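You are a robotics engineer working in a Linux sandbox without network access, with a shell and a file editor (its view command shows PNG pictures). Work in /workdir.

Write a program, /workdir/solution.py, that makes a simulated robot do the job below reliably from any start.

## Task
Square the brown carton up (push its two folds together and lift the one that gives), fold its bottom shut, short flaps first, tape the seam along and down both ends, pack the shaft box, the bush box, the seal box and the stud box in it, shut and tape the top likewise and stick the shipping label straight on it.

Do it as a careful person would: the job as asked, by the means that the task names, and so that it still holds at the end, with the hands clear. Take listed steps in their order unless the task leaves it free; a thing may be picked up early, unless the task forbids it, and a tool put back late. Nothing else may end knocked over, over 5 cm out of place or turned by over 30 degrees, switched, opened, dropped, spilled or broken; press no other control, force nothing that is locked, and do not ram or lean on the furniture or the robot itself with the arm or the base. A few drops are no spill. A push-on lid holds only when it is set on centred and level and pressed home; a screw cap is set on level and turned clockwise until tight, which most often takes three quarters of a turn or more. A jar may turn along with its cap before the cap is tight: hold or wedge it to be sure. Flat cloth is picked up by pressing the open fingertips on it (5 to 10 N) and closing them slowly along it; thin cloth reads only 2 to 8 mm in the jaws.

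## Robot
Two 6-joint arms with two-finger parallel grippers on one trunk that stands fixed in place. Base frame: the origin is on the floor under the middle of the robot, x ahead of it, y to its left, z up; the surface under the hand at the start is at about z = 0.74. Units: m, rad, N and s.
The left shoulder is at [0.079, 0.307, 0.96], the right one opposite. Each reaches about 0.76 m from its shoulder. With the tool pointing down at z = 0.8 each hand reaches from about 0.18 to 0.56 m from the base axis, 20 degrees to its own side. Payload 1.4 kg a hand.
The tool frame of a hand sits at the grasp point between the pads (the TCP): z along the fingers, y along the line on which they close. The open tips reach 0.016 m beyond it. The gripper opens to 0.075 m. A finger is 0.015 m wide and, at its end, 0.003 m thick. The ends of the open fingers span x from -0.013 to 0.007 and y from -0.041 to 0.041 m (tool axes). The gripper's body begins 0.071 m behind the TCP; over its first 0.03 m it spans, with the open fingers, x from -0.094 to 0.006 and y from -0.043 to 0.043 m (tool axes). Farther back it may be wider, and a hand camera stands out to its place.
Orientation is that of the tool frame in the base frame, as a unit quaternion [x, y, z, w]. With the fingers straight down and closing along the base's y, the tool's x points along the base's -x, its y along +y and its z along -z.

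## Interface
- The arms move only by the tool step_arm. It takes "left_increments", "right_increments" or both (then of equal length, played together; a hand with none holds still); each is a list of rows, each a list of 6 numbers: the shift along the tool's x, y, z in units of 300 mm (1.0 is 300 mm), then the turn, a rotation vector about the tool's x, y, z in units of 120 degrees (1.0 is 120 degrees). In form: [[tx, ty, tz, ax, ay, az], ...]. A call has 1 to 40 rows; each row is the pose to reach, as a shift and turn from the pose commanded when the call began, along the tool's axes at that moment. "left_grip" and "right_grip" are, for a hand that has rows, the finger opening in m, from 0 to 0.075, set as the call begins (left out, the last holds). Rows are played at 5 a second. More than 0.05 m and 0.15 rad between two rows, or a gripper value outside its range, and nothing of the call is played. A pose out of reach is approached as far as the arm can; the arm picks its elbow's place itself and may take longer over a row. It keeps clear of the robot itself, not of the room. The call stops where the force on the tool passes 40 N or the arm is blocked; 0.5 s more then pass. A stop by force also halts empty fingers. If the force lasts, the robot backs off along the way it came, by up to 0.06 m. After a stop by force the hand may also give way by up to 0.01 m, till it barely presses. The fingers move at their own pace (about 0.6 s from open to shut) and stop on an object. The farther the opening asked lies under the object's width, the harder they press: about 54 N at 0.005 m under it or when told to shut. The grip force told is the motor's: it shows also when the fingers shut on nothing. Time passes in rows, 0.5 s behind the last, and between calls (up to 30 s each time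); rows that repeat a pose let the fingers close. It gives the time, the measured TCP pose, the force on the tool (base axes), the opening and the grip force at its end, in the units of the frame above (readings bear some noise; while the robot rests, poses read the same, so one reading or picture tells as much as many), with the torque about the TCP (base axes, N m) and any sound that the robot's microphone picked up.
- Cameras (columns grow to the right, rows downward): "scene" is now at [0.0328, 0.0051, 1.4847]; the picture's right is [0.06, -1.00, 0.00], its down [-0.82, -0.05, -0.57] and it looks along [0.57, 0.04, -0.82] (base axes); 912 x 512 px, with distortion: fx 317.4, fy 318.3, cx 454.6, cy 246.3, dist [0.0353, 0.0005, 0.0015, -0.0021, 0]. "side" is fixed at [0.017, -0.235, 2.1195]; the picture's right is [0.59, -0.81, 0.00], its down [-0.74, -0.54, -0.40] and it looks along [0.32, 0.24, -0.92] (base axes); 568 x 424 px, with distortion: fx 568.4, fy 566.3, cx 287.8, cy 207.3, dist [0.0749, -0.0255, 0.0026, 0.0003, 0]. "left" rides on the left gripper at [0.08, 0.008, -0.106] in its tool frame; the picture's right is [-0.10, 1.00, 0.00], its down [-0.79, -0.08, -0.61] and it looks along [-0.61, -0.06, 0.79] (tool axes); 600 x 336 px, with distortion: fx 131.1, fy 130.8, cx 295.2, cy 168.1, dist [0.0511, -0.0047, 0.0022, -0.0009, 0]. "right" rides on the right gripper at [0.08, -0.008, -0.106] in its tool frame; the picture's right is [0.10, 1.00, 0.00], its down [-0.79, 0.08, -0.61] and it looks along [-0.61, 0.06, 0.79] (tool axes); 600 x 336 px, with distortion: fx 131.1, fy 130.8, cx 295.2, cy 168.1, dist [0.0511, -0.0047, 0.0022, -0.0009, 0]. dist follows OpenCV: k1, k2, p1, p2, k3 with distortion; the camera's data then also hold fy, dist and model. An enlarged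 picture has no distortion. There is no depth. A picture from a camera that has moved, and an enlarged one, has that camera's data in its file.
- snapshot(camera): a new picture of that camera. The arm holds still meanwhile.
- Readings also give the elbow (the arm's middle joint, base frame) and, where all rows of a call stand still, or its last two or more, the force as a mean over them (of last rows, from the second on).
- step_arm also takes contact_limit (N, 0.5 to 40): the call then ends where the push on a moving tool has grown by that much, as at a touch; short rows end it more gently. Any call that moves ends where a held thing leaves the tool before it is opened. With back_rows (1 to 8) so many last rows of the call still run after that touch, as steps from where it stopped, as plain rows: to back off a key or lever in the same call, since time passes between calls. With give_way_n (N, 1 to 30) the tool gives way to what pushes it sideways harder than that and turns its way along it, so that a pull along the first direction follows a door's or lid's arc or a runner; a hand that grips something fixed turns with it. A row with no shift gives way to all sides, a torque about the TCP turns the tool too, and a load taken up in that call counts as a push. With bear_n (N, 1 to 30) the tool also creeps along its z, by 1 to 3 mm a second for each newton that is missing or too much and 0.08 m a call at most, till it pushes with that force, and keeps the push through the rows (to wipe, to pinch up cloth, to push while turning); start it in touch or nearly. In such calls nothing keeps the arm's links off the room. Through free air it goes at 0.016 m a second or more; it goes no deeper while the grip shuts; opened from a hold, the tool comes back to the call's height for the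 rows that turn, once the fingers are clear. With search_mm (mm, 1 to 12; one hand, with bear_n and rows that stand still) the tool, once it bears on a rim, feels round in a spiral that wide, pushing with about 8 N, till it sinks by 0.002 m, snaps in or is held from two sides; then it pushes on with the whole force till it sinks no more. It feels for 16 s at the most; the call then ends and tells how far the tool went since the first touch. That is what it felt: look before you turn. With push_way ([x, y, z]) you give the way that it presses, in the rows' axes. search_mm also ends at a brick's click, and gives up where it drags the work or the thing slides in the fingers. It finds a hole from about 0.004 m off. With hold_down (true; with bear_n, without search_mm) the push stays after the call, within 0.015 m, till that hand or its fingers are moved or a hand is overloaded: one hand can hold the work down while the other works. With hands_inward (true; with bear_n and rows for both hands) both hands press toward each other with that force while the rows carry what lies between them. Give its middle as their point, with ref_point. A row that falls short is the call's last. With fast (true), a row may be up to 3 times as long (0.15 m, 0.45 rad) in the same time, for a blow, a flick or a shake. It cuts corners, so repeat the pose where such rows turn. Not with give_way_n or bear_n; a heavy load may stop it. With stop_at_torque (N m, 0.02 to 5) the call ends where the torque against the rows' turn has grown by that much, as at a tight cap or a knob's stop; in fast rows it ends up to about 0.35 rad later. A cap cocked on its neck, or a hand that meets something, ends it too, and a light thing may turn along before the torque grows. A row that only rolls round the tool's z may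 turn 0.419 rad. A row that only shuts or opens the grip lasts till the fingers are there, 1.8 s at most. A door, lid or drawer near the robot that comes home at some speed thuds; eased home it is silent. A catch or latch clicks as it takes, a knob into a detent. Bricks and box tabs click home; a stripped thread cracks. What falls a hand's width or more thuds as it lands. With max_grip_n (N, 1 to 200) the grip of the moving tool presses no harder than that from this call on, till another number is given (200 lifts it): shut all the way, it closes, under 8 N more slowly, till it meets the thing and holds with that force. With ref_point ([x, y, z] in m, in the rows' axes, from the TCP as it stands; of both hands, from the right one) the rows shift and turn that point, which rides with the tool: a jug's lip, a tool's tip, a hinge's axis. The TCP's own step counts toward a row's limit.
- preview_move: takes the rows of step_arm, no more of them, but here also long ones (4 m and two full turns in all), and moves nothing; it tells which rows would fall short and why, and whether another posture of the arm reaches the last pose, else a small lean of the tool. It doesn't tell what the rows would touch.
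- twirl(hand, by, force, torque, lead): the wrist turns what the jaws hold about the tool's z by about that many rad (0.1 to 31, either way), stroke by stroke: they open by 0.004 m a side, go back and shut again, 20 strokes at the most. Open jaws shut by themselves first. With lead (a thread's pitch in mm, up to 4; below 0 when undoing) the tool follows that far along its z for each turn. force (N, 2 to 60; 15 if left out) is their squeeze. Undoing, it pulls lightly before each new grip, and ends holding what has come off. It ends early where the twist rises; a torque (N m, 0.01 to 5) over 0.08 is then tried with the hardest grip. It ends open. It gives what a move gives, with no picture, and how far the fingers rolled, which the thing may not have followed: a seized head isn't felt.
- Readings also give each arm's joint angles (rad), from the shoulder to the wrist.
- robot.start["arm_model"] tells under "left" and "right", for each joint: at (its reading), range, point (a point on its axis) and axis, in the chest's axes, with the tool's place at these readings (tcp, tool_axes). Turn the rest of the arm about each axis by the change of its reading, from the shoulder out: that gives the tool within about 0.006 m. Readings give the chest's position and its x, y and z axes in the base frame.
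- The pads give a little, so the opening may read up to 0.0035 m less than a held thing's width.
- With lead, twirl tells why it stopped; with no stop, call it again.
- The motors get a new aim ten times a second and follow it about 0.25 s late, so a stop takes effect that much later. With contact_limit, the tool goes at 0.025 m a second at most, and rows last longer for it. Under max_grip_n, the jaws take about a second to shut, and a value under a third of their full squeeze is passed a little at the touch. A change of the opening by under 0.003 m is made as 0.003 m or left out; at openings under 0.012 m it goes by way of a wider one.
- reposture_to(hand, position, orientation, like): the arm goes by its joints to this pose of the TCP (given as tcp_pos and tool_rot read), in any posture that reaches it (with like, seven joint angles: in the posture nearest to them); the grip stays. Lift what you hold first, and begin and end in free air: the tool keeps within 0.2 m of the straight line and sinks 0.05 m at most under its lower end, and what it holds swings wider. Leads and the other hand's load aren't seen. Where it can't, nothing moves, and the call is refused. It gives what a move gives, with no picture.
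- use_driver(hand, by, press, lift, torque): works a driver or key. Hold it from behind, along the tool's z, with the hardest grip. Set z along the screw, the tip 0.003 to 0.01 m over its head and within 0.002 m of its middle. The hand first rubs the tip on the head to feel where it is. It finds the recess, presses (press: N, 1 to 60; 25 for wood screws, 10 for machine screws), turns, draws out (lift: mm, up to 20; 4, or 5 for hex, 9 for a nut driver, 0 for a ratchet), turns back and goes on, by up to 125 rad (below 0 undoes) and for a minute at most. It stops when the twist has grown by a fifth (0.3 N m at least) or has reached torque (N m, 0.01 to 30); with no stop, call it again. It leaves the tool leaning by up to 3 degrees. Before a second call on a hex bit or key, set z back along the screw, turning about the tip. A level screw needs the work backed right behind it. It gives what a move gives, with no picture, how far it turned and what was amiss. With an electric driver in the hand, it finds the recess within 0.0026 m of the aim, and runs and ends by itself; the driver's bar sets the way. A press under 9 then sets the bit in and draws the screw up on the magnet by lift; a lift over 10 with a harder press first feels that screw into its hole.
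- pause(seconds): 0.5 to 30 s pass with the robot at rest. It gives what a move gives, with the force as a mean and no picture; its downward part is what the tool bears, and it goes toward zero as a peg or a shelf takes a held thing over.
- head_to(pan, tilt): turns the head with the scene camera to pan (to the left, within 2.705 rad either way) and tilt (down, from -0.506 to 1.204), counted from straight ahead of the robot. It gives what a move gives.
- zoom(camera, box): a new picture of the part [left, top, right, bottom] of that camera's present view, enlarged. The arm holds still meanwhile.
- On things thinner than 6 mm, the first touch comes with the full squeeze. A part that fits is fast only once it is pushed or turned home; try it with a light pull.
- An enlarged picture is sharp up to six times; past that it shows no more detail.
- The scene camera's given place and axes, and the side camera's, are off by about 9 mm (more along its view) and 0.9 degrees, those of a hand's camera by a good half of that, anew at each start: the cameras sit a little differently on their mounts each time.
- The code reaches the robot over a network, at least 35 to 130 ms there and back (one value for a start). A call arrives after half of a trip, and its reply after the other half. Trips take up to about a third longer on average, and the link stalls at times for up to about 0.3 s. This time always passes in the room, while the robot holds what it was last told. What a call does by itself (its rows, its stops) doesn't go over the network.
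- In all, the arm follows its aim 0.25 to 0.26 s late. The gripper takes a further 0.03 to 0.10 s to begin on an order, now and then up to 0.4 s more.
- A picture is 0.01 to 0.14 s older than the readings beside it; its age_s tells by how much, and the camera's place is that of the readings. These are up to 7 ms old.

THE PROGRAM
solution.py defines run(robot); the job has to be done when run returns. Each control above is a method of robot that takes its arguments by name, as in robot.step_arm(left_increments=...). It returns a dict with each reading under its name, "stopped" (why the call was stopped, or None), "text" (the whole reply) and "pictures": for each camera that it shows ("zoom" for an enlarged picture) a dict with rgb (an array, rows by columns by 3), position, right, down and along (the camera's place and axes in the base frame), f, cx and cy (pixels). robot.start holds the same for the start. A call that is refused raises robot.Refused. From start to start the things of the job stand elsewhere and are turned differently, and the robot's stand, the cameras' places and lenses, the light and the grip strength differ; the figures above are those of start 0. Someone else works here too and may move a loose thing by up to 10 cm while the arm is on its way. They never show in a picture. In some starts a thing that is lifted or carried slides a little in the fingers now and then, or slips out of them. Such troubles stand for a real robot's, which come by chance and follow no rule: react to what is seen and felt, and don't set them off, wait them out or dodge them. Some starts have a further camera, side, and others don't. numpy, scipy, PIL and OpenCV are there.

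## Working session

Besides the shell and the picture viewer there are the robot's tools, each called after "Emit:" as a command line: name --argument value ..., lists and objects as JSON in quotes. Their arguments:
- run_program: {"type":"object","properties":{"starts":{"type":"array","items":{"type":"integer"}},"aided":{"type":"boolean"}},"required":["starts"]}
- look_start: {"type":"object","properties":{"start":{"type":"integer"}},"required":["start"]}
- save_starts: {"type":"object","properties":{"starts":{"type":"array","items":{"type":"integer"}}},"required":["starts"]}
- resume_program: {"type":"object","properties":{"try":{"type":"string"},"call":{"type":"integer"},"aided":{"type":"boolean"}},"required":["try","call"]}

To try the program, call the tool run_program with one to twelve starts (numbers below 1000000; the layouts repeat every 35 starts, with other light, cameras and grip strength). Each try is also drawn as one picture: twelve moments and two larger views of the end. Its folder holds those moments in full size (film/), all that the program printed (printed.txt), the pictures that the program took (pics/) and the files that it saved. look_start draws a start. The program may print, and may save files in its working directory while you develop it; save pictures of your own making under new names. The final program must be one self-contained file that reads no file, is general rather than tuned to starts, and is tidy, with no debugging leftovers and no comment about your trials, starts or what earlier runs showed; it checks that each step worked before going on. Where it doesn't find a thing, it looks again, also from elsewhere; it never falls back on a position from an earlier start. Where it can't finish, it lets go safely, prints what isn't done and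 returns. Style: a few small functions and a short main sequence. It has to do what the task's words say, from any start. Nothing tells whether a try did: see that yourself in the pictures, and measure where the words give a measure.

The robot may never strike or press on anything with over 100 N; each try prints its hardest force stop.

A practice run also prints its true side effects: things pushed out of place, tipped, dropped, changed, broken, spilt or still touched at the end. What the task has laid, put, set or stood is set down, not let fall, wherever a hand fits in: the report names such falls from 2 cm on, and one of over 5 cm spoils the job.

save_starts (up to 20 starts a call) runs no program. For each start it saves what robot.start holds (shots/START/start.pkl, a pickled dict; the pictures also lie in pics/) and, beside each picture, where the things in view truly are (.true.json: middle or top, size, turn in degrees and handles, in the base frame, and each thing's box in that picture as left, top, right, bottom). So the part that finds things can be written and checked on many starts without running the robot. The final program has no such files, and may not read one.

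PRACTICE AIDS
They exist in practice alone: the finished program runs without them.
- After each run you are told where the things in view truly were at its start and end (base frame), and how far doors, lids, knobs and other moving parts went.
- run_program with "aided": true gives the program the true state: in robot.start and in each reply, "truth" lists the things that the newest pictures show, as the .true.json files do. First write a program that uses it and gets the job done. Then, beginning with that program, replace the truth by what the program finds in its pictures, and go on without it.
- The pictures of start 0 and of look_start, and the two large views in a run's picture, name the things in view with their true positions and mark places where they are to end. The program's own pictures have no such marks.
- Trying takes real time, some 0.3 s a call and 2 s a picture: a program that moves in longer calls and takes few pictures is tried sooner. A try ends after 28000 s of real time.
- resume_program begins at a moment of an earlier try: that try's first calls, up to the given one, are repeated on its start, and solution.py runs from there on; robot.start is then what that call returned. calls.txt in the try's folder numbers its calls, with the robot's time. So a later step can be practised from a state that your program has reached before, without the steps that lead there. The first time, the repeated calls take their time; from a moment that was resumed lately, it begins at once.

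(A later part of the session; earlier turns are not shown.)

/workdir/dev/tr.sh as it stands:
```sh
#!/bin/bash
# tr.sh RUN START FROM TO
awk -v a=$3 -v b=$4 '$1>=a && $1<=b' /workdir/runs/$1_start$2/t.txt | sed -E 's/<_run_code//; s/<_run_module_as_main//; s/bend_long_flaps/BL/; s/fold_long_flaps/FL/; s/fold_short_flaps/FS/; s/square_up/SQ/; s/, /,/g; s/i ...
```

```bash
cd /workdir; for s in 162 164 165 167 170; do echo "=== $s"; cut -c1-200 runs/087_start$s/o.txt | awk '/^== 4 /{f=1} f' | grep -v '^ bend\|^roll\|   match\|^gun\|has_moved\|  roller [0-9]' | awk '/^RETRY/{n++} n<1{print} /^RETRY/ && n==1{print}' ; done
```

```text
=== 162
== 4 turning it bottom up: call 146 t 238 cpu 38 real 1112
tube (0.429 0.117 6) 93.7 off [-2.9 -1.8  0.  -0.1] -0.2
turn 1 0.010132190820432131 {'right': -75, 'left': -60}
 gives {'left': np.float64(0.0050137566562780235), 'right': np.float64(0.005426725006998939)}
 turning (array([ 0.002, -0.001,  0.098]), 91, 'axis', array([-0.998, -0.001,  0.06 ]), [array([ 0.002,  0.126, -0.006]), array([ 0.003, -0.128, -0.004])])
 turning (array([-0.   ,  0.004,  0.183]), 91, 'axis', array([-0.542, -0.034,  0.84 ]), [array([ 0.001,  0.127, -0.009]), array([ 0.001, -0.125, -0.012])])
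 turning (array([-0.   ,  0.007,  0.167]), 91, 'axis', array([ 0.1  , -0.07 ,  0.992]), [array([-0.002,  0.126, -0.004]), array([-0.005, -0.124, -0.009])])
 turning (array([0.002, 0.006, 0.145]), 91, 'axis', array([ 0.04 , -0.04 ,  0.998]), [array([-0.003,  0.127, -0.002]), array([-0.003, -0.124, -0.001])])
stands_up True [0. 0. 1.] 90
== 5 folding the short bottom flaps: call 160 t 260 cpu 40 real 1278
carton bottom open (0.442 0.004 -4) 0.876 90 off [ 1.3 -0.4  0.   1. ] {'far': 0, 'left': 0, 'near': 0, 'right': 0} [2, 1, 3, 0] skew 0.5
carton bottom folded (0.442 0.011 -4) 0.876 90 off [-0.2 -0.9  0.   0.7] {'far': 0, 'left': 100, 'near': 0, 'right': 100} [97, 96, 3, -2] skew -0.2
== 6 folding the long bottom flaps: call 186 t 332 cpu 44 real 1664
carton bottom folded (0.442 0.011 -4) 0.876 90 off [ 0.  -0.8  0.   0.7] {'far': 0, 'left': 100, 'near': 0, 'right': 100} [93, 93, 3, 1] skew -0.0
carton bottom folded (0.427 -0.101 56) 0.876 88 off [-0.6  0.5  0.   1. ] {'far': -1, 'left': 99, 'near': 0, 'right': 100} [21, 102, 0, 2] skew -3.0
  VISION BAD flap left 202
carton bottom folded (0.429 -0.101 56) 0.876 88 off [-0.3  0.5  0.   1.4] {'far': 54, 'left': 99, 'near': 52, 'right': 100} [100, 102, 55, 55] skew -4.8
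== 7 taping the bottom: call 236 t 406 cpu 51 real 1995
carton bottom ajar (0.430 -0.099 56) 0.876 88 off [-2.4 -0.8  0.   1.1] {'far': 54, 'left': 99, 'near': 52, 'right': 100} [98, 102, 55, 54] skew -4.7
hold 0.013663593401435418 [  3.353  -4.182 -17.783] bbf=76 bw=92 fbf=52 lbf=99 lw=88 rbf=100
held (0.433 -0.095 58) off [2.4 0.7 0.  1.2]
   roller off [-2. -2.]
   roller off [1. 1.]
   roller off [  2. -37.]
hold 0.0039531249062497754 [ -0.641   0.318 -14.711] bbf=89 bw=92 fbf=34 lbf=99 lw=88 rbf=100 rw=88
held (0.423 -0.100 53) off [-0.6 -0.   0.   1. ]
seam 2 1
held (0.428 -0.106 54) off [0.4 0.4 0.  1. ]
NOT CUT
taped 0 0 bbf=53 bw=90 fbf=37 lbf=99 lw=90 rbf=100
RETRY 354 the carton is not to be seen as it should be None
=== 164
== 4 turning it bottom up: call 251 t 393 cpu 48 real 1862
tube (0.411 0.156 8) 93.7 off [-0.9 -2.5  0.  -0.2] -0.2
turn 1 -0.0010825341241777143 {'right': -75, 'left': -60}
  STOP 256 stopped in row 2 (left hand): the arm was blocked; the commanded pose is now the measured one []
 gives {'left': np.float64(0.007454046313683116), 'right': np.float64(0.0025223373856755943)}
 turning (array([0.   , 0.006, 0.094]), 91, 'axis', array([-0.999,  0.006,  0.04 ]), [array([ 0.007,  0.129, -0.007]), array([ 0.   , -0.124, -0.009])])
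 turning (array([-0.012,  0.009,  0.167]), 95, 'axis', array([-0.572,  0.009,  0.82 ]), [array([ 0.001,  0.13 , -0.008]), array([-0.003, -0.122, -0.012])])
 turning (array([-0.022,  0.009,  0.143]), 97, 'axis', array([ 0.037, -0.043,  0.998]), [array([-0.001,  0.13 , -0.004]), array([-0.005, -0.121, -0.006])])
 turning (array([-0.019,  0.007,  0.136]), 97, 'axis', array([0., 0., 1.]), [array([0.   , 0.13 , 0.006]), array([ 0.001, -0.122,  0.012])])
stands_up True [0. 0. 1.] 97
== 5 folding the short bottom flaps: call 265 t 417 cpu 51 real 1978
carton bottom open (0.420 0.035 -3) 0.876 97 off [ 3.6 -1.2  0.   1.6] {'far': 0, 'near': 1, 'left': 0, 'right': 1} [1, 3, 3, 2] skew 6.9
turn 0 0.004272363101365162 {'right': -90, 'left': -90}
 gives {'left': np.float64(0.00491976932777852), 'right': np.float64(0.004466784448478784)}
 turning (array([-0.005,  0.002,  0.149]), 89, 'axis', array([0.02 , 0.011, 1.   ]), [array([-0.002,  0.126, -0.012]), array([-0.001, -0.126, -0.008])])
 turning (array([-0.005,  0.004,  0.148]), 90, 'axis', array([0.01, 0.01, 1.  ]), [array([-0.001,  0.127, -0.013]), array([-0.002, -0.125, -0.005])])
 turning (array([-0.003,  0.006,  0.148]), 91, 'axis', array([ 0.019, -0.012,  1.   ]), [array([ 0.001,  0.128, -0.013]), array([-0.001, -0.124, -0.005])])
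 turning (array([-0.003,  0.006,  0.138]), 91, 'axis', array([-0.002, -0.02 ,  1.   ]), [array([-0.   ,  0.128, -0.007]), array([ 0.   , -0.124, -0.001])])
carton bottom open (0.435 0.035 3) 0.876 90 off [ 3.3 -2.2  0.   1. ] {'far': 0, 'near': 1, 'left': 0, 'right': 1} [1, 2, 2, 2] skew -0.1
  STOP 298 stopped in row 1 (left hand): the arm was blocked (hand on the other arm); the commanded pose is now []
  STOP 300 None ['row 2 (row 2: the arm would meet the other arm; short by 0.006 m and 0.017 rad)']
  STOP 301 stopped in row 2 (left hand): the arm was blocked (hand on the other arm); the commanded pose is now ['row 1 (row 1: the arm would meet the other arm; short by 0.01 m and 0.017 rad)', 'row 
carton bottom folded (0.434 0.034 -2) 0.876 88 off [ 3.8 -2.5  0.   0.3] {'far': 0, 'near': 1, 'left': 100, 'right': 100} [107, 6, 3, -1] skew -2.3
  VISION BAD flap right 310
  STOP 330 None ['row 1 (row 1: the arm would meet the other arm; short by 0.007 m and 0.017 rad)']
  STOP 331 None ['row 1 (row 1: the arm would meet the other arm; short by 0.014 m and 0.035 rad)']
  STOP 332 None ['row 1 (row 1: the arm would meet the other arm; short by 0.015 m and 0.052 rad)']
carton bottom folded (0.429 0.040 -4) 0.876 91 off [ 3.1 -2.4  0.   0.8] {'far': 0, 'near': 1, 'left': 93, 'right': 95} [97, 91, 3, -1] skew 1.0
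== 6 folding the long bottom flaps: call 341 t 584 cpu 59 real 2717
carton bottom folded (0.429 0.040 -4) 0.876 91 off [ 2.7 -2.8  0.   0.8] {'far': 0, 'near': 1, 'left': 93, 'right': 95} [95, 92, 2, -1] skew 1.3
carton bottom folded (0.406 -0.092 53) 0.876 89 off [-0.  -2.4  0.   1.5] {'far': 2, 'near': 1, 'left': 92, 'right': 95} [91, 96, 3, 3] skew -3.0
carton bottom folded (0.411 -0.100 53) 0.876 88 off [ 3.  -1.8  0.   1.2] {'far': 1, 'near': 1, 'left': 92, 'right': 95} [30, 98, 3, 1] skew -3.6
  VISION BAD flap left 372
carton bottom folded (0.408 -0.108 51) 0.876 88 off [ 3.1 -1.1  0.   1.7] {'far': 53, 'near': 48, 'left': 92, 'right': 95} [90, 97, 55, 48] skew -4.8
== 7 taping the bottom: call 404 t 672 cpu 68 real 3102
carton bottom ajar (0.411 -0.105 51) 0.876 88 off [-0.3 -3.2  0.   1.6] {'far': 53, 'near': 48, 'left': 92, 'right': 95} [90, 96, 55, 49] skew -4.7
hold -0.007279825453440077 [ 0.018  0.36  -9.484] bbf=90 bw=92 fbf=88 lbf=92 lw=88 rbf=95
held (0.407 -0.109 52) off [2.8 0.4 0.  1.4]
   roller off [-0. -0.]
   roller off [-3. -2.]
hold -0.006439027194791055 [ -0.958  -0.154 -13.212] bbf=90 bw=92 fbf=90 lbf=92 lw=88 rbf=95 rw=88
held (0.404 -0.104 52) off [ 5.5 -4.3  0.   1.6]
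seam 8 1
RETRY 473 the roller missed the carton None
=== 165
== 4 turning it bottom up: call 155 t 259 cpu 36 real 1227
tube (0.411 0.108 5) 93.7 off [-0.6 -2.   0.   0.1] -0.5
turn 1 0.010636431594431839 {'right': -60, 'left': -60}
 gives {'left': np.float64(0.00022885987564788212), 'right': np.float64(0.00017592754170292098)}
 turning (array([ 0.001, -0.   ,  0.097]), 91, 'axis', array([-0.999, -0.01 ,  0.04 ]), [array([ 0.002,  0.121, -0.007]), array([ 0.005, -0.122, -0.007])])
 turning (array([0.003, 0.004, 0.19 ]), 85, 'axis', array([-0.572, -0.039,  0.82 ]), [array([-0.001,  0.122, -0.007]), array([ 0.002, -0.121, -0.012])])
 turning (array([0.01 , 0.002, 0.176]), 84, 'axis', array([0.08 , 0.05 , 0.996]), [array([-0.004,  0.121, -0.004]), array([-0.004, -0.121, -0.006])])
 turning (array([0.011, 0.002, 0.149]), 84, 'axis', array([0.07 , 0.05 , 0.996]), [array([-0.004,  0.121, -0.004]), array([-0.004, -0.122, -0.005])])
stands_up True [0. 0. 1.] 84
== 5 folding the short bottom flaps: call 169 t 283 cpu 39 real 1391
carton bottom open (0.448 0.002 7) 0.876 84 off [ 3.9 -0.9  0.   1.8] {'far': 0, 'near': 0, 'left': 0, 'right': 0} [1, 0, 1, 0] skew -7.3
turn 0 -0.013938438137669996 {'right': -90, 'left': -90}
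 gives {'left': np.float64(-0.0005634278451924021), 'right': np.float64(0.0010465666207731897)}
 turning (array([-0.005,  0.001,  0.147]), 92, 'axis', array([ 0.007, -0.021,  1.   ]), [array([-0.001,  0.12 , -0.007]), array([ 0.004, -0.121, -0.017])])
 turning (array([-0.009,  0.001,  0.152]), 94, 'axis', array([ 0.099, -0.027,  0.995]), [array([-0.   ,  0.12 , -0.005]), array([-0.003, -0.122, -0.012])])
 turning (array([-0.008,  0.004,  0.151]), 94, 'axis', array([ 0.1  , -0.05 ,  0.994]), [array([ 0.   ,  0.121, -0.003]), array([-0.003, -0.122, -0.013])])
 turning (array([-0.006,  0.003,  0.141]), 94, 'axis', array([0.06 , 0.   , 0.998]), [array([ 0.001,  0.121, -0.002]), array([-0.002, -0.122, -0.003])])
carton bottom open (0.433 0.003 -5) 0.876 94 off [ 4.4 -1.1  0.   1.7] {'far': 0, 'near': 0, 'left': 0, 'right': 0} [1, 0, 1, 0] skew 4.1
carton bottom folded (0.432 0.002 -3) 0.876 90 off [ 3.5 -1.8  0.   0.7] {'far': -2, 'near': -2, 'left': 97, 'right': 103} [99, 95, 0, -4] skew 0.4
== 6 folding the long bottom flaps: call 208 t 370 cpu 44 real 1810
carton bottom folded (0.432 0.002 -3) 0.876 90 off [ 3.8 -1.9  0.   0.8] {'far': -2, 'near': -2, 'left': 97, 'right': 103} [97, 97, 0, -1] skew 0.6
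carton bottom folded (0.422 -0.079 49) 0.876 88 off [ 1.3 -0.5  0.   1.3] {'far': 0, 'near': -1, 'left': 97, 'right': 102} [95, 101, 0, -1] skew -3.6
carton bottom folded (0.469 0.001 53) 0.876 88 off [3.3 0.8 0.  1.3] {'far': 53, 'near': 1, 'left': 97, 'right': 102} [95, 102, 54, 1] skew -4.1
carton bottom folded (0.429 -0.080 51) 0.876 88 off [ 2.7 -0.2  0.   1.4] {'far': 53, 'near': 0, 'left': 97, 'right': 102} [94, 101, 54, 0] skew -4.1
carton bottom folded (0.422 -0.093 48) 0.876 88 off [ 2.3 -0.7  0.   1.5] {'far': 53, 'near': -1, 'left': 97, 'right': 102} [93, 101, 54, -1] skew -4.5
carton bottom folded (0.477 -0.012 52) 0.876 88 off [ 3.6 -0.3  0.   1.3] {'far': 54, 'near': 1, 'left': 97, 'right': 102} [97, 104, 54, 1] skew -4.4
carton bottom folded (0.424 -0.090 49) 0.876 88 off [ 3.2 -0.3  0.   1.4] {'far': 53, 'near': -1, 'left': 97, 'right': 102} [95, 103, 55, 0] skew -4.5
  STOP 359 None ['row 2 (row 2: the arm would meet the other arm; short by 0.005 m and 0.017 rad)']
carton bottom folded (0.482 -0.020 52) 0.876 88 off [ 4.4 -0.4  0.   1. ] {'far': 54, 'near': 5, 'left': 96, 'right': 102} [95, 105, 56, 4] skew -4.3
carton bottom folded (0.424 -0.086 50) 0.876 88 off [ 2.5 -1.1  0.   1.5] {'far': 53, 'near': 4, 'left': 96, 'right': 102} [94, 102, 54, 5] skew -4.6
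RETRY 384 the long flaps would not stay down None
=== 167
== 4 turning it bottom up: call 161 t 267 cpu 36 real 1188
tube (0.417 0.132 11) 93.6 off [-3.2 -5.6  0.  -0.6] 0.4
turn 1 0.004508930483036866 {'right': -90, 'left': -60}
 gives {'left': np.float64(-0.0014210458298819304), 'right': np.float64(-0.0013928186984614752)}
 turning (array([ 0.004, -0.003,  0.097]), 90, 'axis', array([-0.999, -0.01 ,  0.05 ]), [array([ 0.003,  0.119, -0.007]), array([ 0.004, -0.119, -0.004])])
 turning (array([-0.   , -0.004,  0.176]), 86, 'axis', array([-0.497,  0.017,  0.868]), [array([-0.001,  0.119, -0.007]), array([ 0.003, -0.119, -0.011])])
 turning (array([-0.003, -0.007,  0.159]), 85, 'axis', array([0.143, 0.119, 0.982]), [array([-0.006,  0.118, -0.004]), array([ 0.001, -0.119, -0.004])])
 turning (array([ 0.002, -0.005,  0.141]), 84, 'axis', array([-0.   ,  0.041,  0.999]), [array([-0.004,  0.118,  0.002]), array([ 0.001, -0.119, -0.001])])
stands_up True [0. 0. 1.] 84
== 5 folding the short bottom flaps: call 175 t 290 cpu 39 real 1361
carton bottom open (0.432 0.087 18) 0.876 84 off [ 2.1 -2.2  0.   3. ] {'far': 0, 'left': 0, 'near': 0, 'right': 0} [0, 3, 4, 0] skew -7.6
turn 0 -0.0544179819798527 {'right': -90, 'left': -90}
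 gives {'left': np.float64(-0.0018015655009341333), 'right': np.float64(-0.002609216059308498)}
 turning (array([-0.002, -0.001,  0.147]), 91, 'axis', array([ 0.008, -0.035,  0.999]), [array([-0.002,  0.119, -0.006]), array([ 0.007, -0.118, -0.018])])
 turning (array([-0.005, -0.003,  0.148]), 92, 'axis', array([ 0.007, -0.013,  1.   ]), [array([-0.002,  0.118, -0.005]), array([-0.   , -0.119, -0.017])])
 turning (array([-0.004, -0.005,  0.148]), 91, 'axis', array([-0.007,  0.012,  1.   ]), [array([-0.003,  0.118, -0.005]), array([-0.001, -0.12 , -0.015])])
 turning (array([-0.004, -0.005,  0.14 ]), 91, 'axis', array([-0.002,  0.032,  1.   ]), [array([-0.001,  0.118, -0.001]), array([-0.   , -0.12 , -0.006])])
carton bottom open (0.426 0.085 11) 0.876 91 off [ 0.8 -1.9  0.   1.6] {'far': 0, 'left': 0, 'near': 0, 'right': 0} [1, 2, 3, 1] skew 0.2
carton bottom folded (0.428 0.079 12) 0.876 89 off [82.1 15.6  0.   0.8] {'far': 0, 'left': 96, 'near': 0, 'right': 99} [85, 86, 47, 91] skew -0.8
  VISION BAD bottom folded 217
== 6 folding the long bottom flaps: call 217 t 376 cpu 48 real 1850
carton bottom folded (0.428 0.079 12) 0.876 89 off [-1.8 -1.6  0.   0.8] {'far': 0, 'left': 96, 'near': 0, 'right': 99} [95, 95, 2, 0] skew -2.7
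carton bottom folded (0.448 -0.067 58) 0.876 88 off [-0.9 -1.   0.   1.5] {'far': 0, 'left': 96, 'near': 0, 'right': 99} [24, 102, 2, 2] skew -3.4
  VISION BAD flap left 236
carton bottom folded (0.446 -0.069 58) 0.876 88 off [-0.4 -0.4  0.   1.4] {'far': 54, 'left': 96, 'near': 53, 'right': 99} [93, 100, 55, 54] skew -4.4
== 7 taping the bottom: call 268 t 456 cpu 58 real 2198
carton bottom ajar (0.448 -0.066 58) 0.876 88 off [-1.7 -2.5  0.   1.4] {'far': 54, 'left': 96, 'near': 53, 'right': 99} [94, 102, 56, 54] skew -4.3
hold 0.006169642246542154 [  2.973  -0.859 -14.168] bbf=54 bw=92 fbf=65 lbf=96 lw=88 rbf=99
held (0.443 -0.064 55) off [ 2.8 -4.8  0.   5.3]
   roller off [-3.  1.]
   roller off [-2.  2.]
   roller off [-2.  0.]
  STOP 315 None ['row 6 (row 6: the arm would meet the other arm; short by 0.013 m and 0.017 rad)']
  STOP 316 None ['row 1 (row 1: the arm would meet the other arm; short by 0.015 m and 0.052 rad)']
refused it found no way there; nothing moved
  STOP 318 None ['row 1 (row 1: the arm would meet the other arm; short by 0.034 m and 0.035 rad)']
refused it found no way there; nothing moved
  STOP 320 None ['row 1 (row 1: the arm would meet the other arm; short by 0.034 m and 0.035 rad)']
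refused it found no way there; nothing moved
  STOP 322 None ['row 1 (row 1: the arm would meet the other arm; short by 0.038 m and 0.07 rad)']
RETRY 322 an arm was stopped on its way None
=== 170
== 4 turning it bottom up: call 157 t 259 cpu 34 real 1148
tube (0.412 0.143 10) 93.1 off [-2.2 -1.6  0.  -0.1] -0.2
turn 1 0.009923418554521474 {'right': -75, 'left': -60}
  STOP 162 stopped in row 2 (left hand): the arm was blocked; the commanded pose is now the measured one []
 gives {'left': np.float64(0.0007263748501949444), 'right': np.float64(-0.0027842279752080252)}
 turning (array([0.001, 0.002, 0.096]), 91, 'axis', array([-1.   , -0.004,  0.02 ]), [array([ 0.003,  0.121, -0.006]), array([ 0.002, -0.119, -0.007])])
 turning (array([0.002, 0.004, 0.174]), 89, 'axis', array([-0.599, -0.005,  0.801]), [array([ 0.   ,  0.122, -0.009]), array([ 0.002, -0.118, -0.014])])
 turning (array([-0.005,  0.   ,  0.153]), 88, 'axis', array([0.058, 0.052, 0.997]), [array([-0.005,  0.122, -0.005]), array([-0.002, -0.119, -0.007])])
 turning (array([0.   , 0.001, 0.136]), 87, 'axis', array([0., 0., 1.]), [array([-0.   ,  0.121,  0.009]), array([-0.   , -0.12 , -0.003])])
stands_up True [0. 0. 1.] 88
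== 5 folding the short bottom flaps: call 171 t 283 cpu 36 real 1340
carton bottom open (0.449 0.061 10) 0.876 88 off [2.8 0.6 0.  1.8] {'far': 0, 'near': 1, 'left': 0, 'right': 0} [1, 2, 4, 1] skew -3.1
carton bottom folded (0.449 0.061 10) 0.876 88 off [ 1.6 -0.2  0.   1.1] {'far': 0, 'near': 1, 'left': 94, 'right': 100} [103, 100, 4, 2] skew -2.0
== 6 folding the long bottom flaps: call 199 t 358 cpu 40 real 1743
carton bottom folded (0.449 0.061 10) 0.876 88 off [-2.2  0.4  0.   1.1] {'far': 0, 'near': 1, 'left': 94, 'right': 100} [102, 102, 2, 1] skew -3.2
carton bottom folded (0.481 -0.038 66) 0.876 88 off [0.8 0.8 0.  1.1] {'far': 0, 'near': 1, 'left': 94, 'right': 99} [19, 103, 1, 3] skew -3.4
  VISION BAD flap left 214
carton bottom folded (0.480 -0.037 66) 0.876 88 off [1.1 1.8 0.  1.3] {'far': 54, 'near': 53, 'left': 94, 'right': 99} [94, 103, 55, 54] skew -4.9
== 7 taping the bottom: call 246 t 431 cpu 47 real 2055
carton bottom ajar (0.480 -0.037 66) 0.876 88 off [0.7 2.  0.  1.4] {'far': 54, 'near': 53, 'left': 94, 'right': 99} [93, 102, 55, 52] skew -4.9
hold -0.010670778399909594 [-0.054  0.289 -8.996] bbf=53 bw=92 fbf=90 lbf=94 lw=88 rbf=99
held (0.481 -0.032 64) off [6.5 1.3 0.  1.3]
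   roller off [-1. -1.]
   roller off [-2. -1.]
   roller off [-1. -1.]
hold -0.00980785057617117 [ -2.02   -0.229 -11.97 ] bbf=90 btf=10 bw=89 fbf=91 lbf=94 lw=91 rbf=100 rw=91
held (0.482 -0.015 65) off [ 5.  -0.3  0.   1.2]
   roller off [-2.  0.]
   roller off [-0.  2.]
   roller off [-1. -0.]
seam 7 1
  STOP 314 None ['row 10 (row 10: the arm would meet the other arm; short by 0.01 m and 0.035 rad)']
  STOP 315 None ['row 1 (row 1: the arm would meet the other arm; short by 0.008 m and 0.017 rad)']
  STOP 316 stopped in row 9 (left hand): the arm was blocked (hand on something outside); the commanded pose is []
  STOP 319 None ['row 5 (row 5: the arm would meet the other arm; short by 0.003 m and 0.0 rad)']
  STOP 320 None ['row 1 (row 1: the arm would meet the other arm; short by 0.004 m and 0.0 rad)']
  STOP 321 None ['row 1 (row 1: the arm would meet the other arm; short by 0.003 m and 0.0 rad)']
  STOP 323 None ['row 1 (row 1: the arm would meet the other arm; short by 0.004 m and 0.0 rad)']
  STOP 324 stopped in row 9 (left hand): the arm was blocked (hand on something outside); the commanded pose is []
  STOP 325 None ['row 3 (row 3: the arm would meet the other arm; short by 0.005 m and 0.017 rad)']
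held (0.473 -0.017 66) off [-4.1  4.3  0.   0.3]
  STOP 341 None ['row 9 (row 9: the arm would meet the other arm; short by 0.008 m and 0.017 rad)']
  STOP 342 None ['row 2 (row 2: the arm would meet the other arm; short by 0.012 m and 0.0 rad)']
taped 0 1 bbf=90 bw=89 fbf=90 lbf=94 lw=91 rbf=99
carton bottom shut (0.473 -0.004 66) 0.876 91 off [ 91.9 -50.6   0.   25.4] {'far': 90, 'near': 90, 'left': 94, 'right': 99} [] skew 4.8
  VISION BAD bottom shut 356
taped shares (np.float64(0.57356608478803), np.float64(0.0))
is_taped False {'near': 90.3, 'right': 99.2}
RETRY 357 the tape did not stay on all the way None
```

```bash
cd /workdir; for r in 082 083 084 087; do for d in runs/${r}_start*; do echo -n "$d: "; cut -c1-200 $d/o.txt | awk '/^== 7 taping the bottom/{f=1} f && /^carton bottom ajar/ && !a{a=1; printf "%s %s %s %s skew %s | ", $4,$5,$6,$8,$NF} f && /^hold/ && !b{b=1; print}' | cut -c1-190; echo; done; done | grep -v '^$'
```

```text
runs/082_start0: 
runs/082_start12: 
runs/082_start14: 
runs/082_start15: 
runs/082_start31: 
runs/082_start32: 
runs/082_start53: 
runs/082_start6: 
runs/082_start9: 
runs/082_start98: 
runs/083_start63: (0.422 -0.083 51) 88 skew 54] | hold 0.004233403662587513 [  1.8    -1.582 -13.619] bbf=89 bw=92 fbf=90 ftf=2 lbf=100 lw=88 rbf=91
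runs/083_start67: (0.424 -0.092 52) 88 skew 54] | hold -0.0038353371039592213 [  0.46   -0.115 -10.605] bbf=90 btf=2 bw=92 fbf=90 lbf=96 lw=88 rbf=100
runs/083_start71: (0.477 -0.021 65) 88 skew 54] | hold 0.0034992587840141395 [  1.834  -0.765 -13.078] bbf=90 bw=92 fbf=90 ftf=2 lbf=98 lw=88 rbf=92
runs/083_start72: (0.463 -0.058 58) 90 skew 53] | hold 0.004536362399632735 [  2.09   -1.162 -13.642] bbf=88 bw=90 fbf=91 lbf=100 lw=90 rbf=100
runs/083_start73: (0.440 -0.067 60) 88 skew 54] | hold -0.004089834539948264 [  0.662   0.03  -10.618] bbf=90 bw=92 fbf=89 lbf=94 lw=88 rbf=93
runs/083_start78: (0.448 -0.057 55) 88 skew 53] | hold 0.005042499367670098 [  2.037  -1.456 -13.838] bbf=89 bw=92 fbf=90 ftf=2 lbf=93 lw=88 rbf=95
runs/083_start80: 
runs/083_start84: 
runs/083_start86: (0.422 -0.090 54) 88 skew 54] | hold 0.005883376387935683 [  2.184  -1.554 -14.075] bbf=89 bw=92 fbf=90 lbf=98 lw=88 rbf=97
runs/083_start87: 
runs/083_start90: (0.450 -0.058 58) 88 skew 54] | hold 0.007604900334718504 [  2.562  -1.582 -14.618] bbf=90 bw=92 fbf=90 ftf=2 lbf=99 lw=88 rbf=98
runs/083_start93: 
runs/084_start105: (0.459 -0.055 61) 88 skew -5.0 | hold 0.001923318694015633 [  1.741  -0.682 -12.739] bbf=90 bw=92 fbf=90 lbf=100 lw=88 rbf=100
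runs/084_start109: 
runs/084_start111: (0.421 -0.090 51) 88 skew -4.5 | hold -0.002354891996442673 [  0.72   -0.409 -11.183] bbf=90 bw=92 fbf=90 lbf=99 lw=88 rbf=97
runs/084_start112: (0.445 -0.067 60) 88 skew -5.0 | hold -0.0032320407259760456 [  0.89   -0.078 -10.988] bbf=90 bw=92 fbf=90 lbf=96 lw=88 rbf=98
runs/084_start117: (0.425 -0.085 55) 88 skew -4.3 | hold 0.010007824778431654 [  3.334  -2.056 -15.7  ] bbf=90 bw=92 fbf=89 lbf=100 lw=88 rbf=97
runs/084_start120: (0.433 -0.073 55) 88 skew -4.3 | hold -0.0024838820487551564 [  0.59    0.008 -10.769] bbf=90 bw=92 fbf=89 lbf=99 lw=88 rbf=100
runs/084_start123: (0.424 -0.090 52) 88 skew -4.5 | hold -0.0012985309104278611 [  0.8    -0.627 -11.545] bbf=89 bw=92 fbf=90 lbf=90 lw=88 rbf=95
runs/084_start126: (0.507 -0.025 59) 88 skew -5.5 | hold 0.002767619194346541 [  1.41   -1.039 -12.835] bbf=88 bw=92 fbf=90 lbf=96 lw=88 rbf=95
runs/084_start131: (0.478 -0.034 64) 88 skew -5.4 | hold -0.001983791508029295 [  0.835   0.109 -11.081] bbf=90 bw=92 fbf=90 lbf=97 lw=88 rbf=98
runs/084_start139: 
runs/084_start87: (0.483 -0.025 65) 88 skew -5.1 | hold 0.005424076584937824 [  2.411  -1.118 -14.039] bbf=90 bw=92 fbf=90 ftf=2 lbf=101 lw=88 rbf=98
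runs/084_start93: (0.488 -0.016 65) 88 skew -3.3 | hold -0.0017192489835925443 [  0.855  -0.215 -11.341] bbf=90 btf=7 bw=92 fbf=90 lbf=98 lw=88 rbf=101
runs/087_start145: (0.451 -0.067 57) 88 skew -4.8 | hold -0.005227455665828159 [-0.034  0.045 -9.981] bbf=90 bw=92 fbf=90 lbf=92 lw=88 rbf=94
runs/087_start149: (0.422 -0.092 53) 88 skew -4.6 | hold -0.000623099884362596 [  0.755  -0.487 -11.504] bbf=90 btf=2 bw=92 fbf=90 lbf=98 lw=88 rbf=99
runs/087_start151: (0.415 -0.090 52) 88 skew -4.8 | hold -0.0005955756762217016 [  0.976  -0.532 -11.66 ] bbf=90 bw=92 fbf=90 ftf=2 lbf=94 lw=88 rbf=95
runs/087_start152: 
runs/087_start153: (0.478 -0.029 66) 88 skew -5.0 | hold -0.003202031261571922 [  0.617   0.164 -10.689] bbf=90 bw=92 fbf=88 lbf=93 lw=88 rbf=94
runs/087_start159: (0.419 -0.089 50) 88 skew -4.7 | hold 0.0038500980812450378 [  1.665  -1.229 -13.229] bbf=90 bw=92 fbf=90 ftf=2 lbf=99 lw=88 rbf=96
runs/087_start162: (0.430 -0.099 56) 88 skew -4.7 | hold 0.013663593401435418 [  3.353  -4.182 -17.783] bbf=76 bw=92 fbf=52 lbf=99 lw=88 rbf=100
runs/087_start164: (0.411 -0.105 51) 88 skew -4.7 | hold -0.007279825453440077 [ 0.018  0.36  -9.484] bbf=90 bw=92 fbf=88 lbf=92 lw=88 rbf=95
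runs/087_start165: 
runs/087_start167: (0.448 -0.066 58) 88 skew -4.3 | hold 0.006169642246542154 [  2.973  -0.859 -14.168] bbf=54 bw=92 fbf=65 lbf=96 lw=88 rbf=99
runs/087_start169: (0.456 -0.059 57) 88 skew -3.9 | hold 0.007937963750638048 [  2.714  -1.661 -14.776] bbf=90 bw=92 fbf=90 ftf=2 lbf=98 lw=88 rbf=100
runs/087_start170: (0.480 -0.037 66) 88 skew -4.9 | hold -0.010670778399909594 [-0.054  0.289 -8.996] bbf=53 bw=92 fbf=90 lbf=94 lw=88 rbf=99
```

```bash
cd /workdir; dev/tr.sh 087 162 236 275 230; echo; dev/tr.sh 087 167 270 290 230; echo; dev/tr.sh 087 170 250 266 230
```

```text
238 410 travel<pick<take_gun C[429,-101,876]/56/0 fbf=52 R[-372,-296,79]F[0,0,0]o52
240 411 track<pick<take_gun C[430,-99,876]/56/0  R[-376,-291,62]F[0,0,1]o52
241 412 track<pick<take_gun C[430,-99,876]/56/0  R[-375,-294,12]F[0,0,0]o52
242 413 track<pick<take_gun C[430,-99,876]/56/0  R[-379,-290,8]F[-1,2,0]o52
243 415 grip<pick<take_gun C[430,-99,876]/56/0  R[-381,-283,6]F[-1,1,1]o22 red [394,-593,769]/-174/0
244 416 shift<pick<take_gun C[430,-99,876]/56/0  R[-376,-284,38]F[-1,1,6]o22 red [397,-590,798]/-174/2
246 424 travel<hold_down<bring_gun C[428,-102,876]/56/0 bbf=54 bw=92 fbf=52 lbf=99 rbf=100 L[0,91,274]F[0,0,0]o74
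247 425 track<hold_down<bring_gun C[425,-106,876]/57/0 bbf=53 bw=92 fbf=52 lbf=99 rbf=100 L[7,89,237]F[0,0,0]o74
249 426 track<hold_down<bring_gun C[425,-106,876]/57/0 bbf=53 bw=92 fbf=52 lbf=99 rbf=100 L[6,89,227]F[0,0,0]o63
250 428 track<hold_down<bring_gun C[425,-107,876]/58/0 bbf=61 bw=92 fbf=52 lbf=99 rbf=100 L[7,88,221]F[0,-1,-1]o53
251 428 track<hold_down<bring_gun C[424,-109,876]/58/0 bbf=71 bw=92 fbf=52 lbf=99 rbf=100 L[9,87,214]F[-1,-2,-4]o48
252 430 track<hold_down<bring_gun C[425,-106,876]/58/0 bbf=71 bw=92 fbf=52 lbf=99 rbf=100 L[9,86,213]F[-1,-5,-9]o44
254 432 hold_down<bring_gun<persist C[433,-95,876]/58/1 bbf=76 bw=92 fbf=52 lbf=99 rbf=100 L[5,88,204]F[-2,-5,-18]o44
256 438 travel<bring_gun<persist C[433,-95,876]/58/1 bbf=76 btf=10 bw=92 fbf=52 lbf=99 rbf=100 R[26,-178,396]F[0,0,5]o22 red [600,-199,1068]/-144/85
257 439 roll<settle C[433,-95,876]/58/1 bbf=76 btf=10 bw=92 fbf=52 lbf=99 rbf=100 R[30,-184,417]F[0,0,4]o22 red [616,-200,1090]/-42/89
260 441 roll<tape_right_end C[434,-94,876]/58/1 bbf=76 bw=92 fbf=52 lbf=99 rbf=100 R[38,-194,327]F[1,0,4]o22 red [628,-197,1000]/-47/89
261 444 roll<touch C[434,-94,876]/58/1 bbf=76 bw=92 fbf=52 lbf=99 rbf=100 R[38,-156,316]F[0,6,1]o22 red [596,-179,988]/-82/88
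262 445 roll<touch C[434,-94,876]/58/1 bbf=76 bw=92 fbf=52 lbf=99 rbf=100 R[35,-143,317]F[-1,8,1]o22 red [587,-176,992]/-45/89
264 446 roll<tape_right_end C[433,-95,876]/58/1 bbf=76 btf=10 bw=92 fbf=52 lbf=99 rbf=100 R[36,-143,358]F[-1,8,2]o22 red [587,-176,1032]/-46/89 rip
265 448 roll<tape_right_end C[433,-95,876]/58/1 bbf=76 btf=10 bw=92 fbf=52 lbf=99 rbf=100 R[37,-142,383]F[-2,8,2]o22 red [587,-175,1055]/-44/89 rip
266 450 roll<tape_right_end C[433,-95,876]/58/1 bbf=76 btf=11 bw=92 fbf=52 lbf=99 rbf=100 R[31,-143,434]F[1,0,5]o22 red [584,-176,1107]/-35/89
267 451 roll<tape_right_end C[433,-95,876]/58/1 bbf=76 btf=11 bw=92 fbf=52 lbf=99 rbf=100 R[30,-142,434]F[1,0,5]o22 red [581,-175,1107]/-37/89
270 452 roll<tape_right_end C[433,-95,876]/58/1 bbf=76 btf=11 bw=92 fbf=52 lbf=99 rbf=100 R[26,-123,439]F[1,1,4]o22 red [565,-173,1112]/-36/89
271 453 roll<tape_right_end C[433,-95,876]/58/1 bbf=76 btf=11 bw=92 fbf=52 lbf=99 rbf=100 R[26,-122,438]F[2,1,4]o22
272 454 roll<tape_right_end C[433,-95,876]/58/1 bbf=76 btf=11 bw=92 fbf=52 lbf=99 rbf=100 R[27,-121,438]F[2,2,3]o22
274 455 roll<tape_right_end C[433,-95,876]/58/1 bbf=76 btf=11 bw=92 fbf=52 lbf=99 rbf=100 R[27,-121,437]F[1,2,3]o22 red [565,-171,1111]/-34/90
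275 457 roll<touch C[434,-93,876]/58/1 bbf=78 btf=12 bw=92 fbf=48 lbf=99 rbf=100 R[27,-111,427]F[1,1,-4]o22 red [556,-162,1103]/-36/89

270 461 travel<pick<take_gun C[448,-66,876]/58/0 rbf=99 R[-402,-280,76]F[0,0,1]o52
272 462 track<pick<take_gun C[448,-66,876]/58/0  R[-401,-284,67]F[0,0,-1]o52
273 463 track<pick<take_gun C[448,-66,876]/58/0  R[-400,-272,2]F[0,0,-1]o52
274 464 track<pick<take_gun C[448,-66,876]/58/0  R[-400,-271,12]F[0,-1,0]o52
275 465 grip<pick<take_gun C[448,-66,876]/58/0  R[-403,-274,13]F[1,0,0]o22 red [415,-526,769]/145/0
276 466 shift<pick<take_gun C[448,-66,876]/58/0  R[-404,-282,58]F[0,1,3]o22 red [422,-530,810]/145/2
278 474 travel<hold_down<bring_gun C[446,-70,876]/58/0 bbf=54 bw=92 fbf=53 lbf=96 rbf=99 L[0,88,275]F[0,0,0]o75 red [423,-531,811]/146/3
279 475 track<hold_down<bring_gun C[446,-70,876]/58/0 bbf=54 bw=92 fbf=53 lbf=96 rbf=99 L[0,87,238]F[0,0,0]o75
281 477 track<hold_down<bring_gun C[446,-70,876]/58/0 bbf=58 bw=92 fbf=53 lbf=96 rbf=99 L[-4,87,230]F[0,0,-1]o62
282 478 track<hold_down<bring_gun C[446,-68,876]/58/0 bbf=54 bw=92 fbf=53 lbf=96 rbf=99 L[-4,89,217]F[0,-1,-2]o53
283 479 track<hold_down<bring_gun C[446,-67,876]/58/0 bbf=54 bw=92 fbf=57 lbf=96 rbf=99 L[-8,82,210]F[1,-1,-2]o48
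284 479 track<hold_down<bring_gun C[447,-58,876]/55/0 bbf=54 bw=92 fbf=59 lbf=96 rbf=99 L[-19,79,202]F[1,-1,-4]o43
286 482 hold_down<bring_gun<persist C[443,-64,878]/55/1 bbf=54 bw=92 fbf=65 lbf=96 rbf=99 L[-17,79,197]F[1,-3,-14]o43
288 488 travel<bring_gun<persist C[443,-64,878]/55/1 bbf=54 bw=91 fbf=65 ftf=4 lbf=96 rbf=99 R[34,-183,398]F[-1,1,4]o22 red [614,-169,1068]/175/86
289 489 roll<settle C[443,-64,878]/55/1 bbf=54 bw=91 fbf=65 ftf=4 lbf=96 rbf=99 R[39,-187,421]F[0,0,4]o22 red [630,-167,1092]/105/91

250 436 track<pick<take_gun C[480,-37,876]/66/0  R[-493,-208,66]F[0,0,-1]o52
251 438 track<pick<take_gun C[480,-37,876]/66/0  R[-493,-201,2]F[0,0,-1]o52
252 439 track<pick<take_gun C[480,-37,876]/66/0  R[-491,-200,14]F[0,0,0]o52
253 441 grip<pick<take_gun C[480,-37,876]/66/0  R[-491,-196,11]F[0,0,1]o22 red [407,-532,769]/135/0
254 442 shift<pick<take_gun C[480,-37,876]/66/0  R[-491,-203,51]F[0,1,4]o22 red [414,-536,806]/134/1
256 450 travel<hold_down<bring_gun C[480,-37,876]/66/0 bbf=54 bw=92 fbf=53 lbf=94 rbf=99 L[2,89,274]F[0,0,0]o74
257 450 track<hold_down<bring_gun C[480,-37,876]/66/0 bbf=54 bw=92 fbf=53 lbf=94 rbf=99 L[1,88,237]F[0,0,1]o74
259 452 track<hold_down<bring_gun C[480,-38,876]/66/0 bbf=56 bw=92 fbf=53 lbf=94 rbf=99 L[-1,87,230]F[0,0,-1]o62
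260 452 track<hold_down<bring_gun C[482,-36,876]/65/0 bbf=65 bw=92 fbf=53 lbf=94 rbf=99 L[-5,87,219]F[0,0,-1]o53
261 453 track<hold_down<bring_gun C[482,-36,876]/65/0 bbf=54 bw=92 fbf=58 lbf=94 rbf=99 L[-5,88,208]F[0,-1,-2]o48
262 454 track<hold_down<bring_gun C[481,-32,876]/64/0 bbf=54 bw=92 fbf=63 lbf=94 rbf=99 L[-11,84,201]F[1,-1,-4]o42
264 456 hold_down<bring_gun<persist C[481,-32,876]/64/0 bbf=53 bw=92 fbf=90 lbf=94 rbf=99 L[-6,86,180]F[0,0,-9]o42
266 464 travel<bring_gun<persist C[481,-32,876]/64/0 bbf=53 bw=92 fbf=90 lbf=94 rbf=99 R[28,-184,387]F[0,0,5]o22 red [663,-116,1061]/-165/85
```

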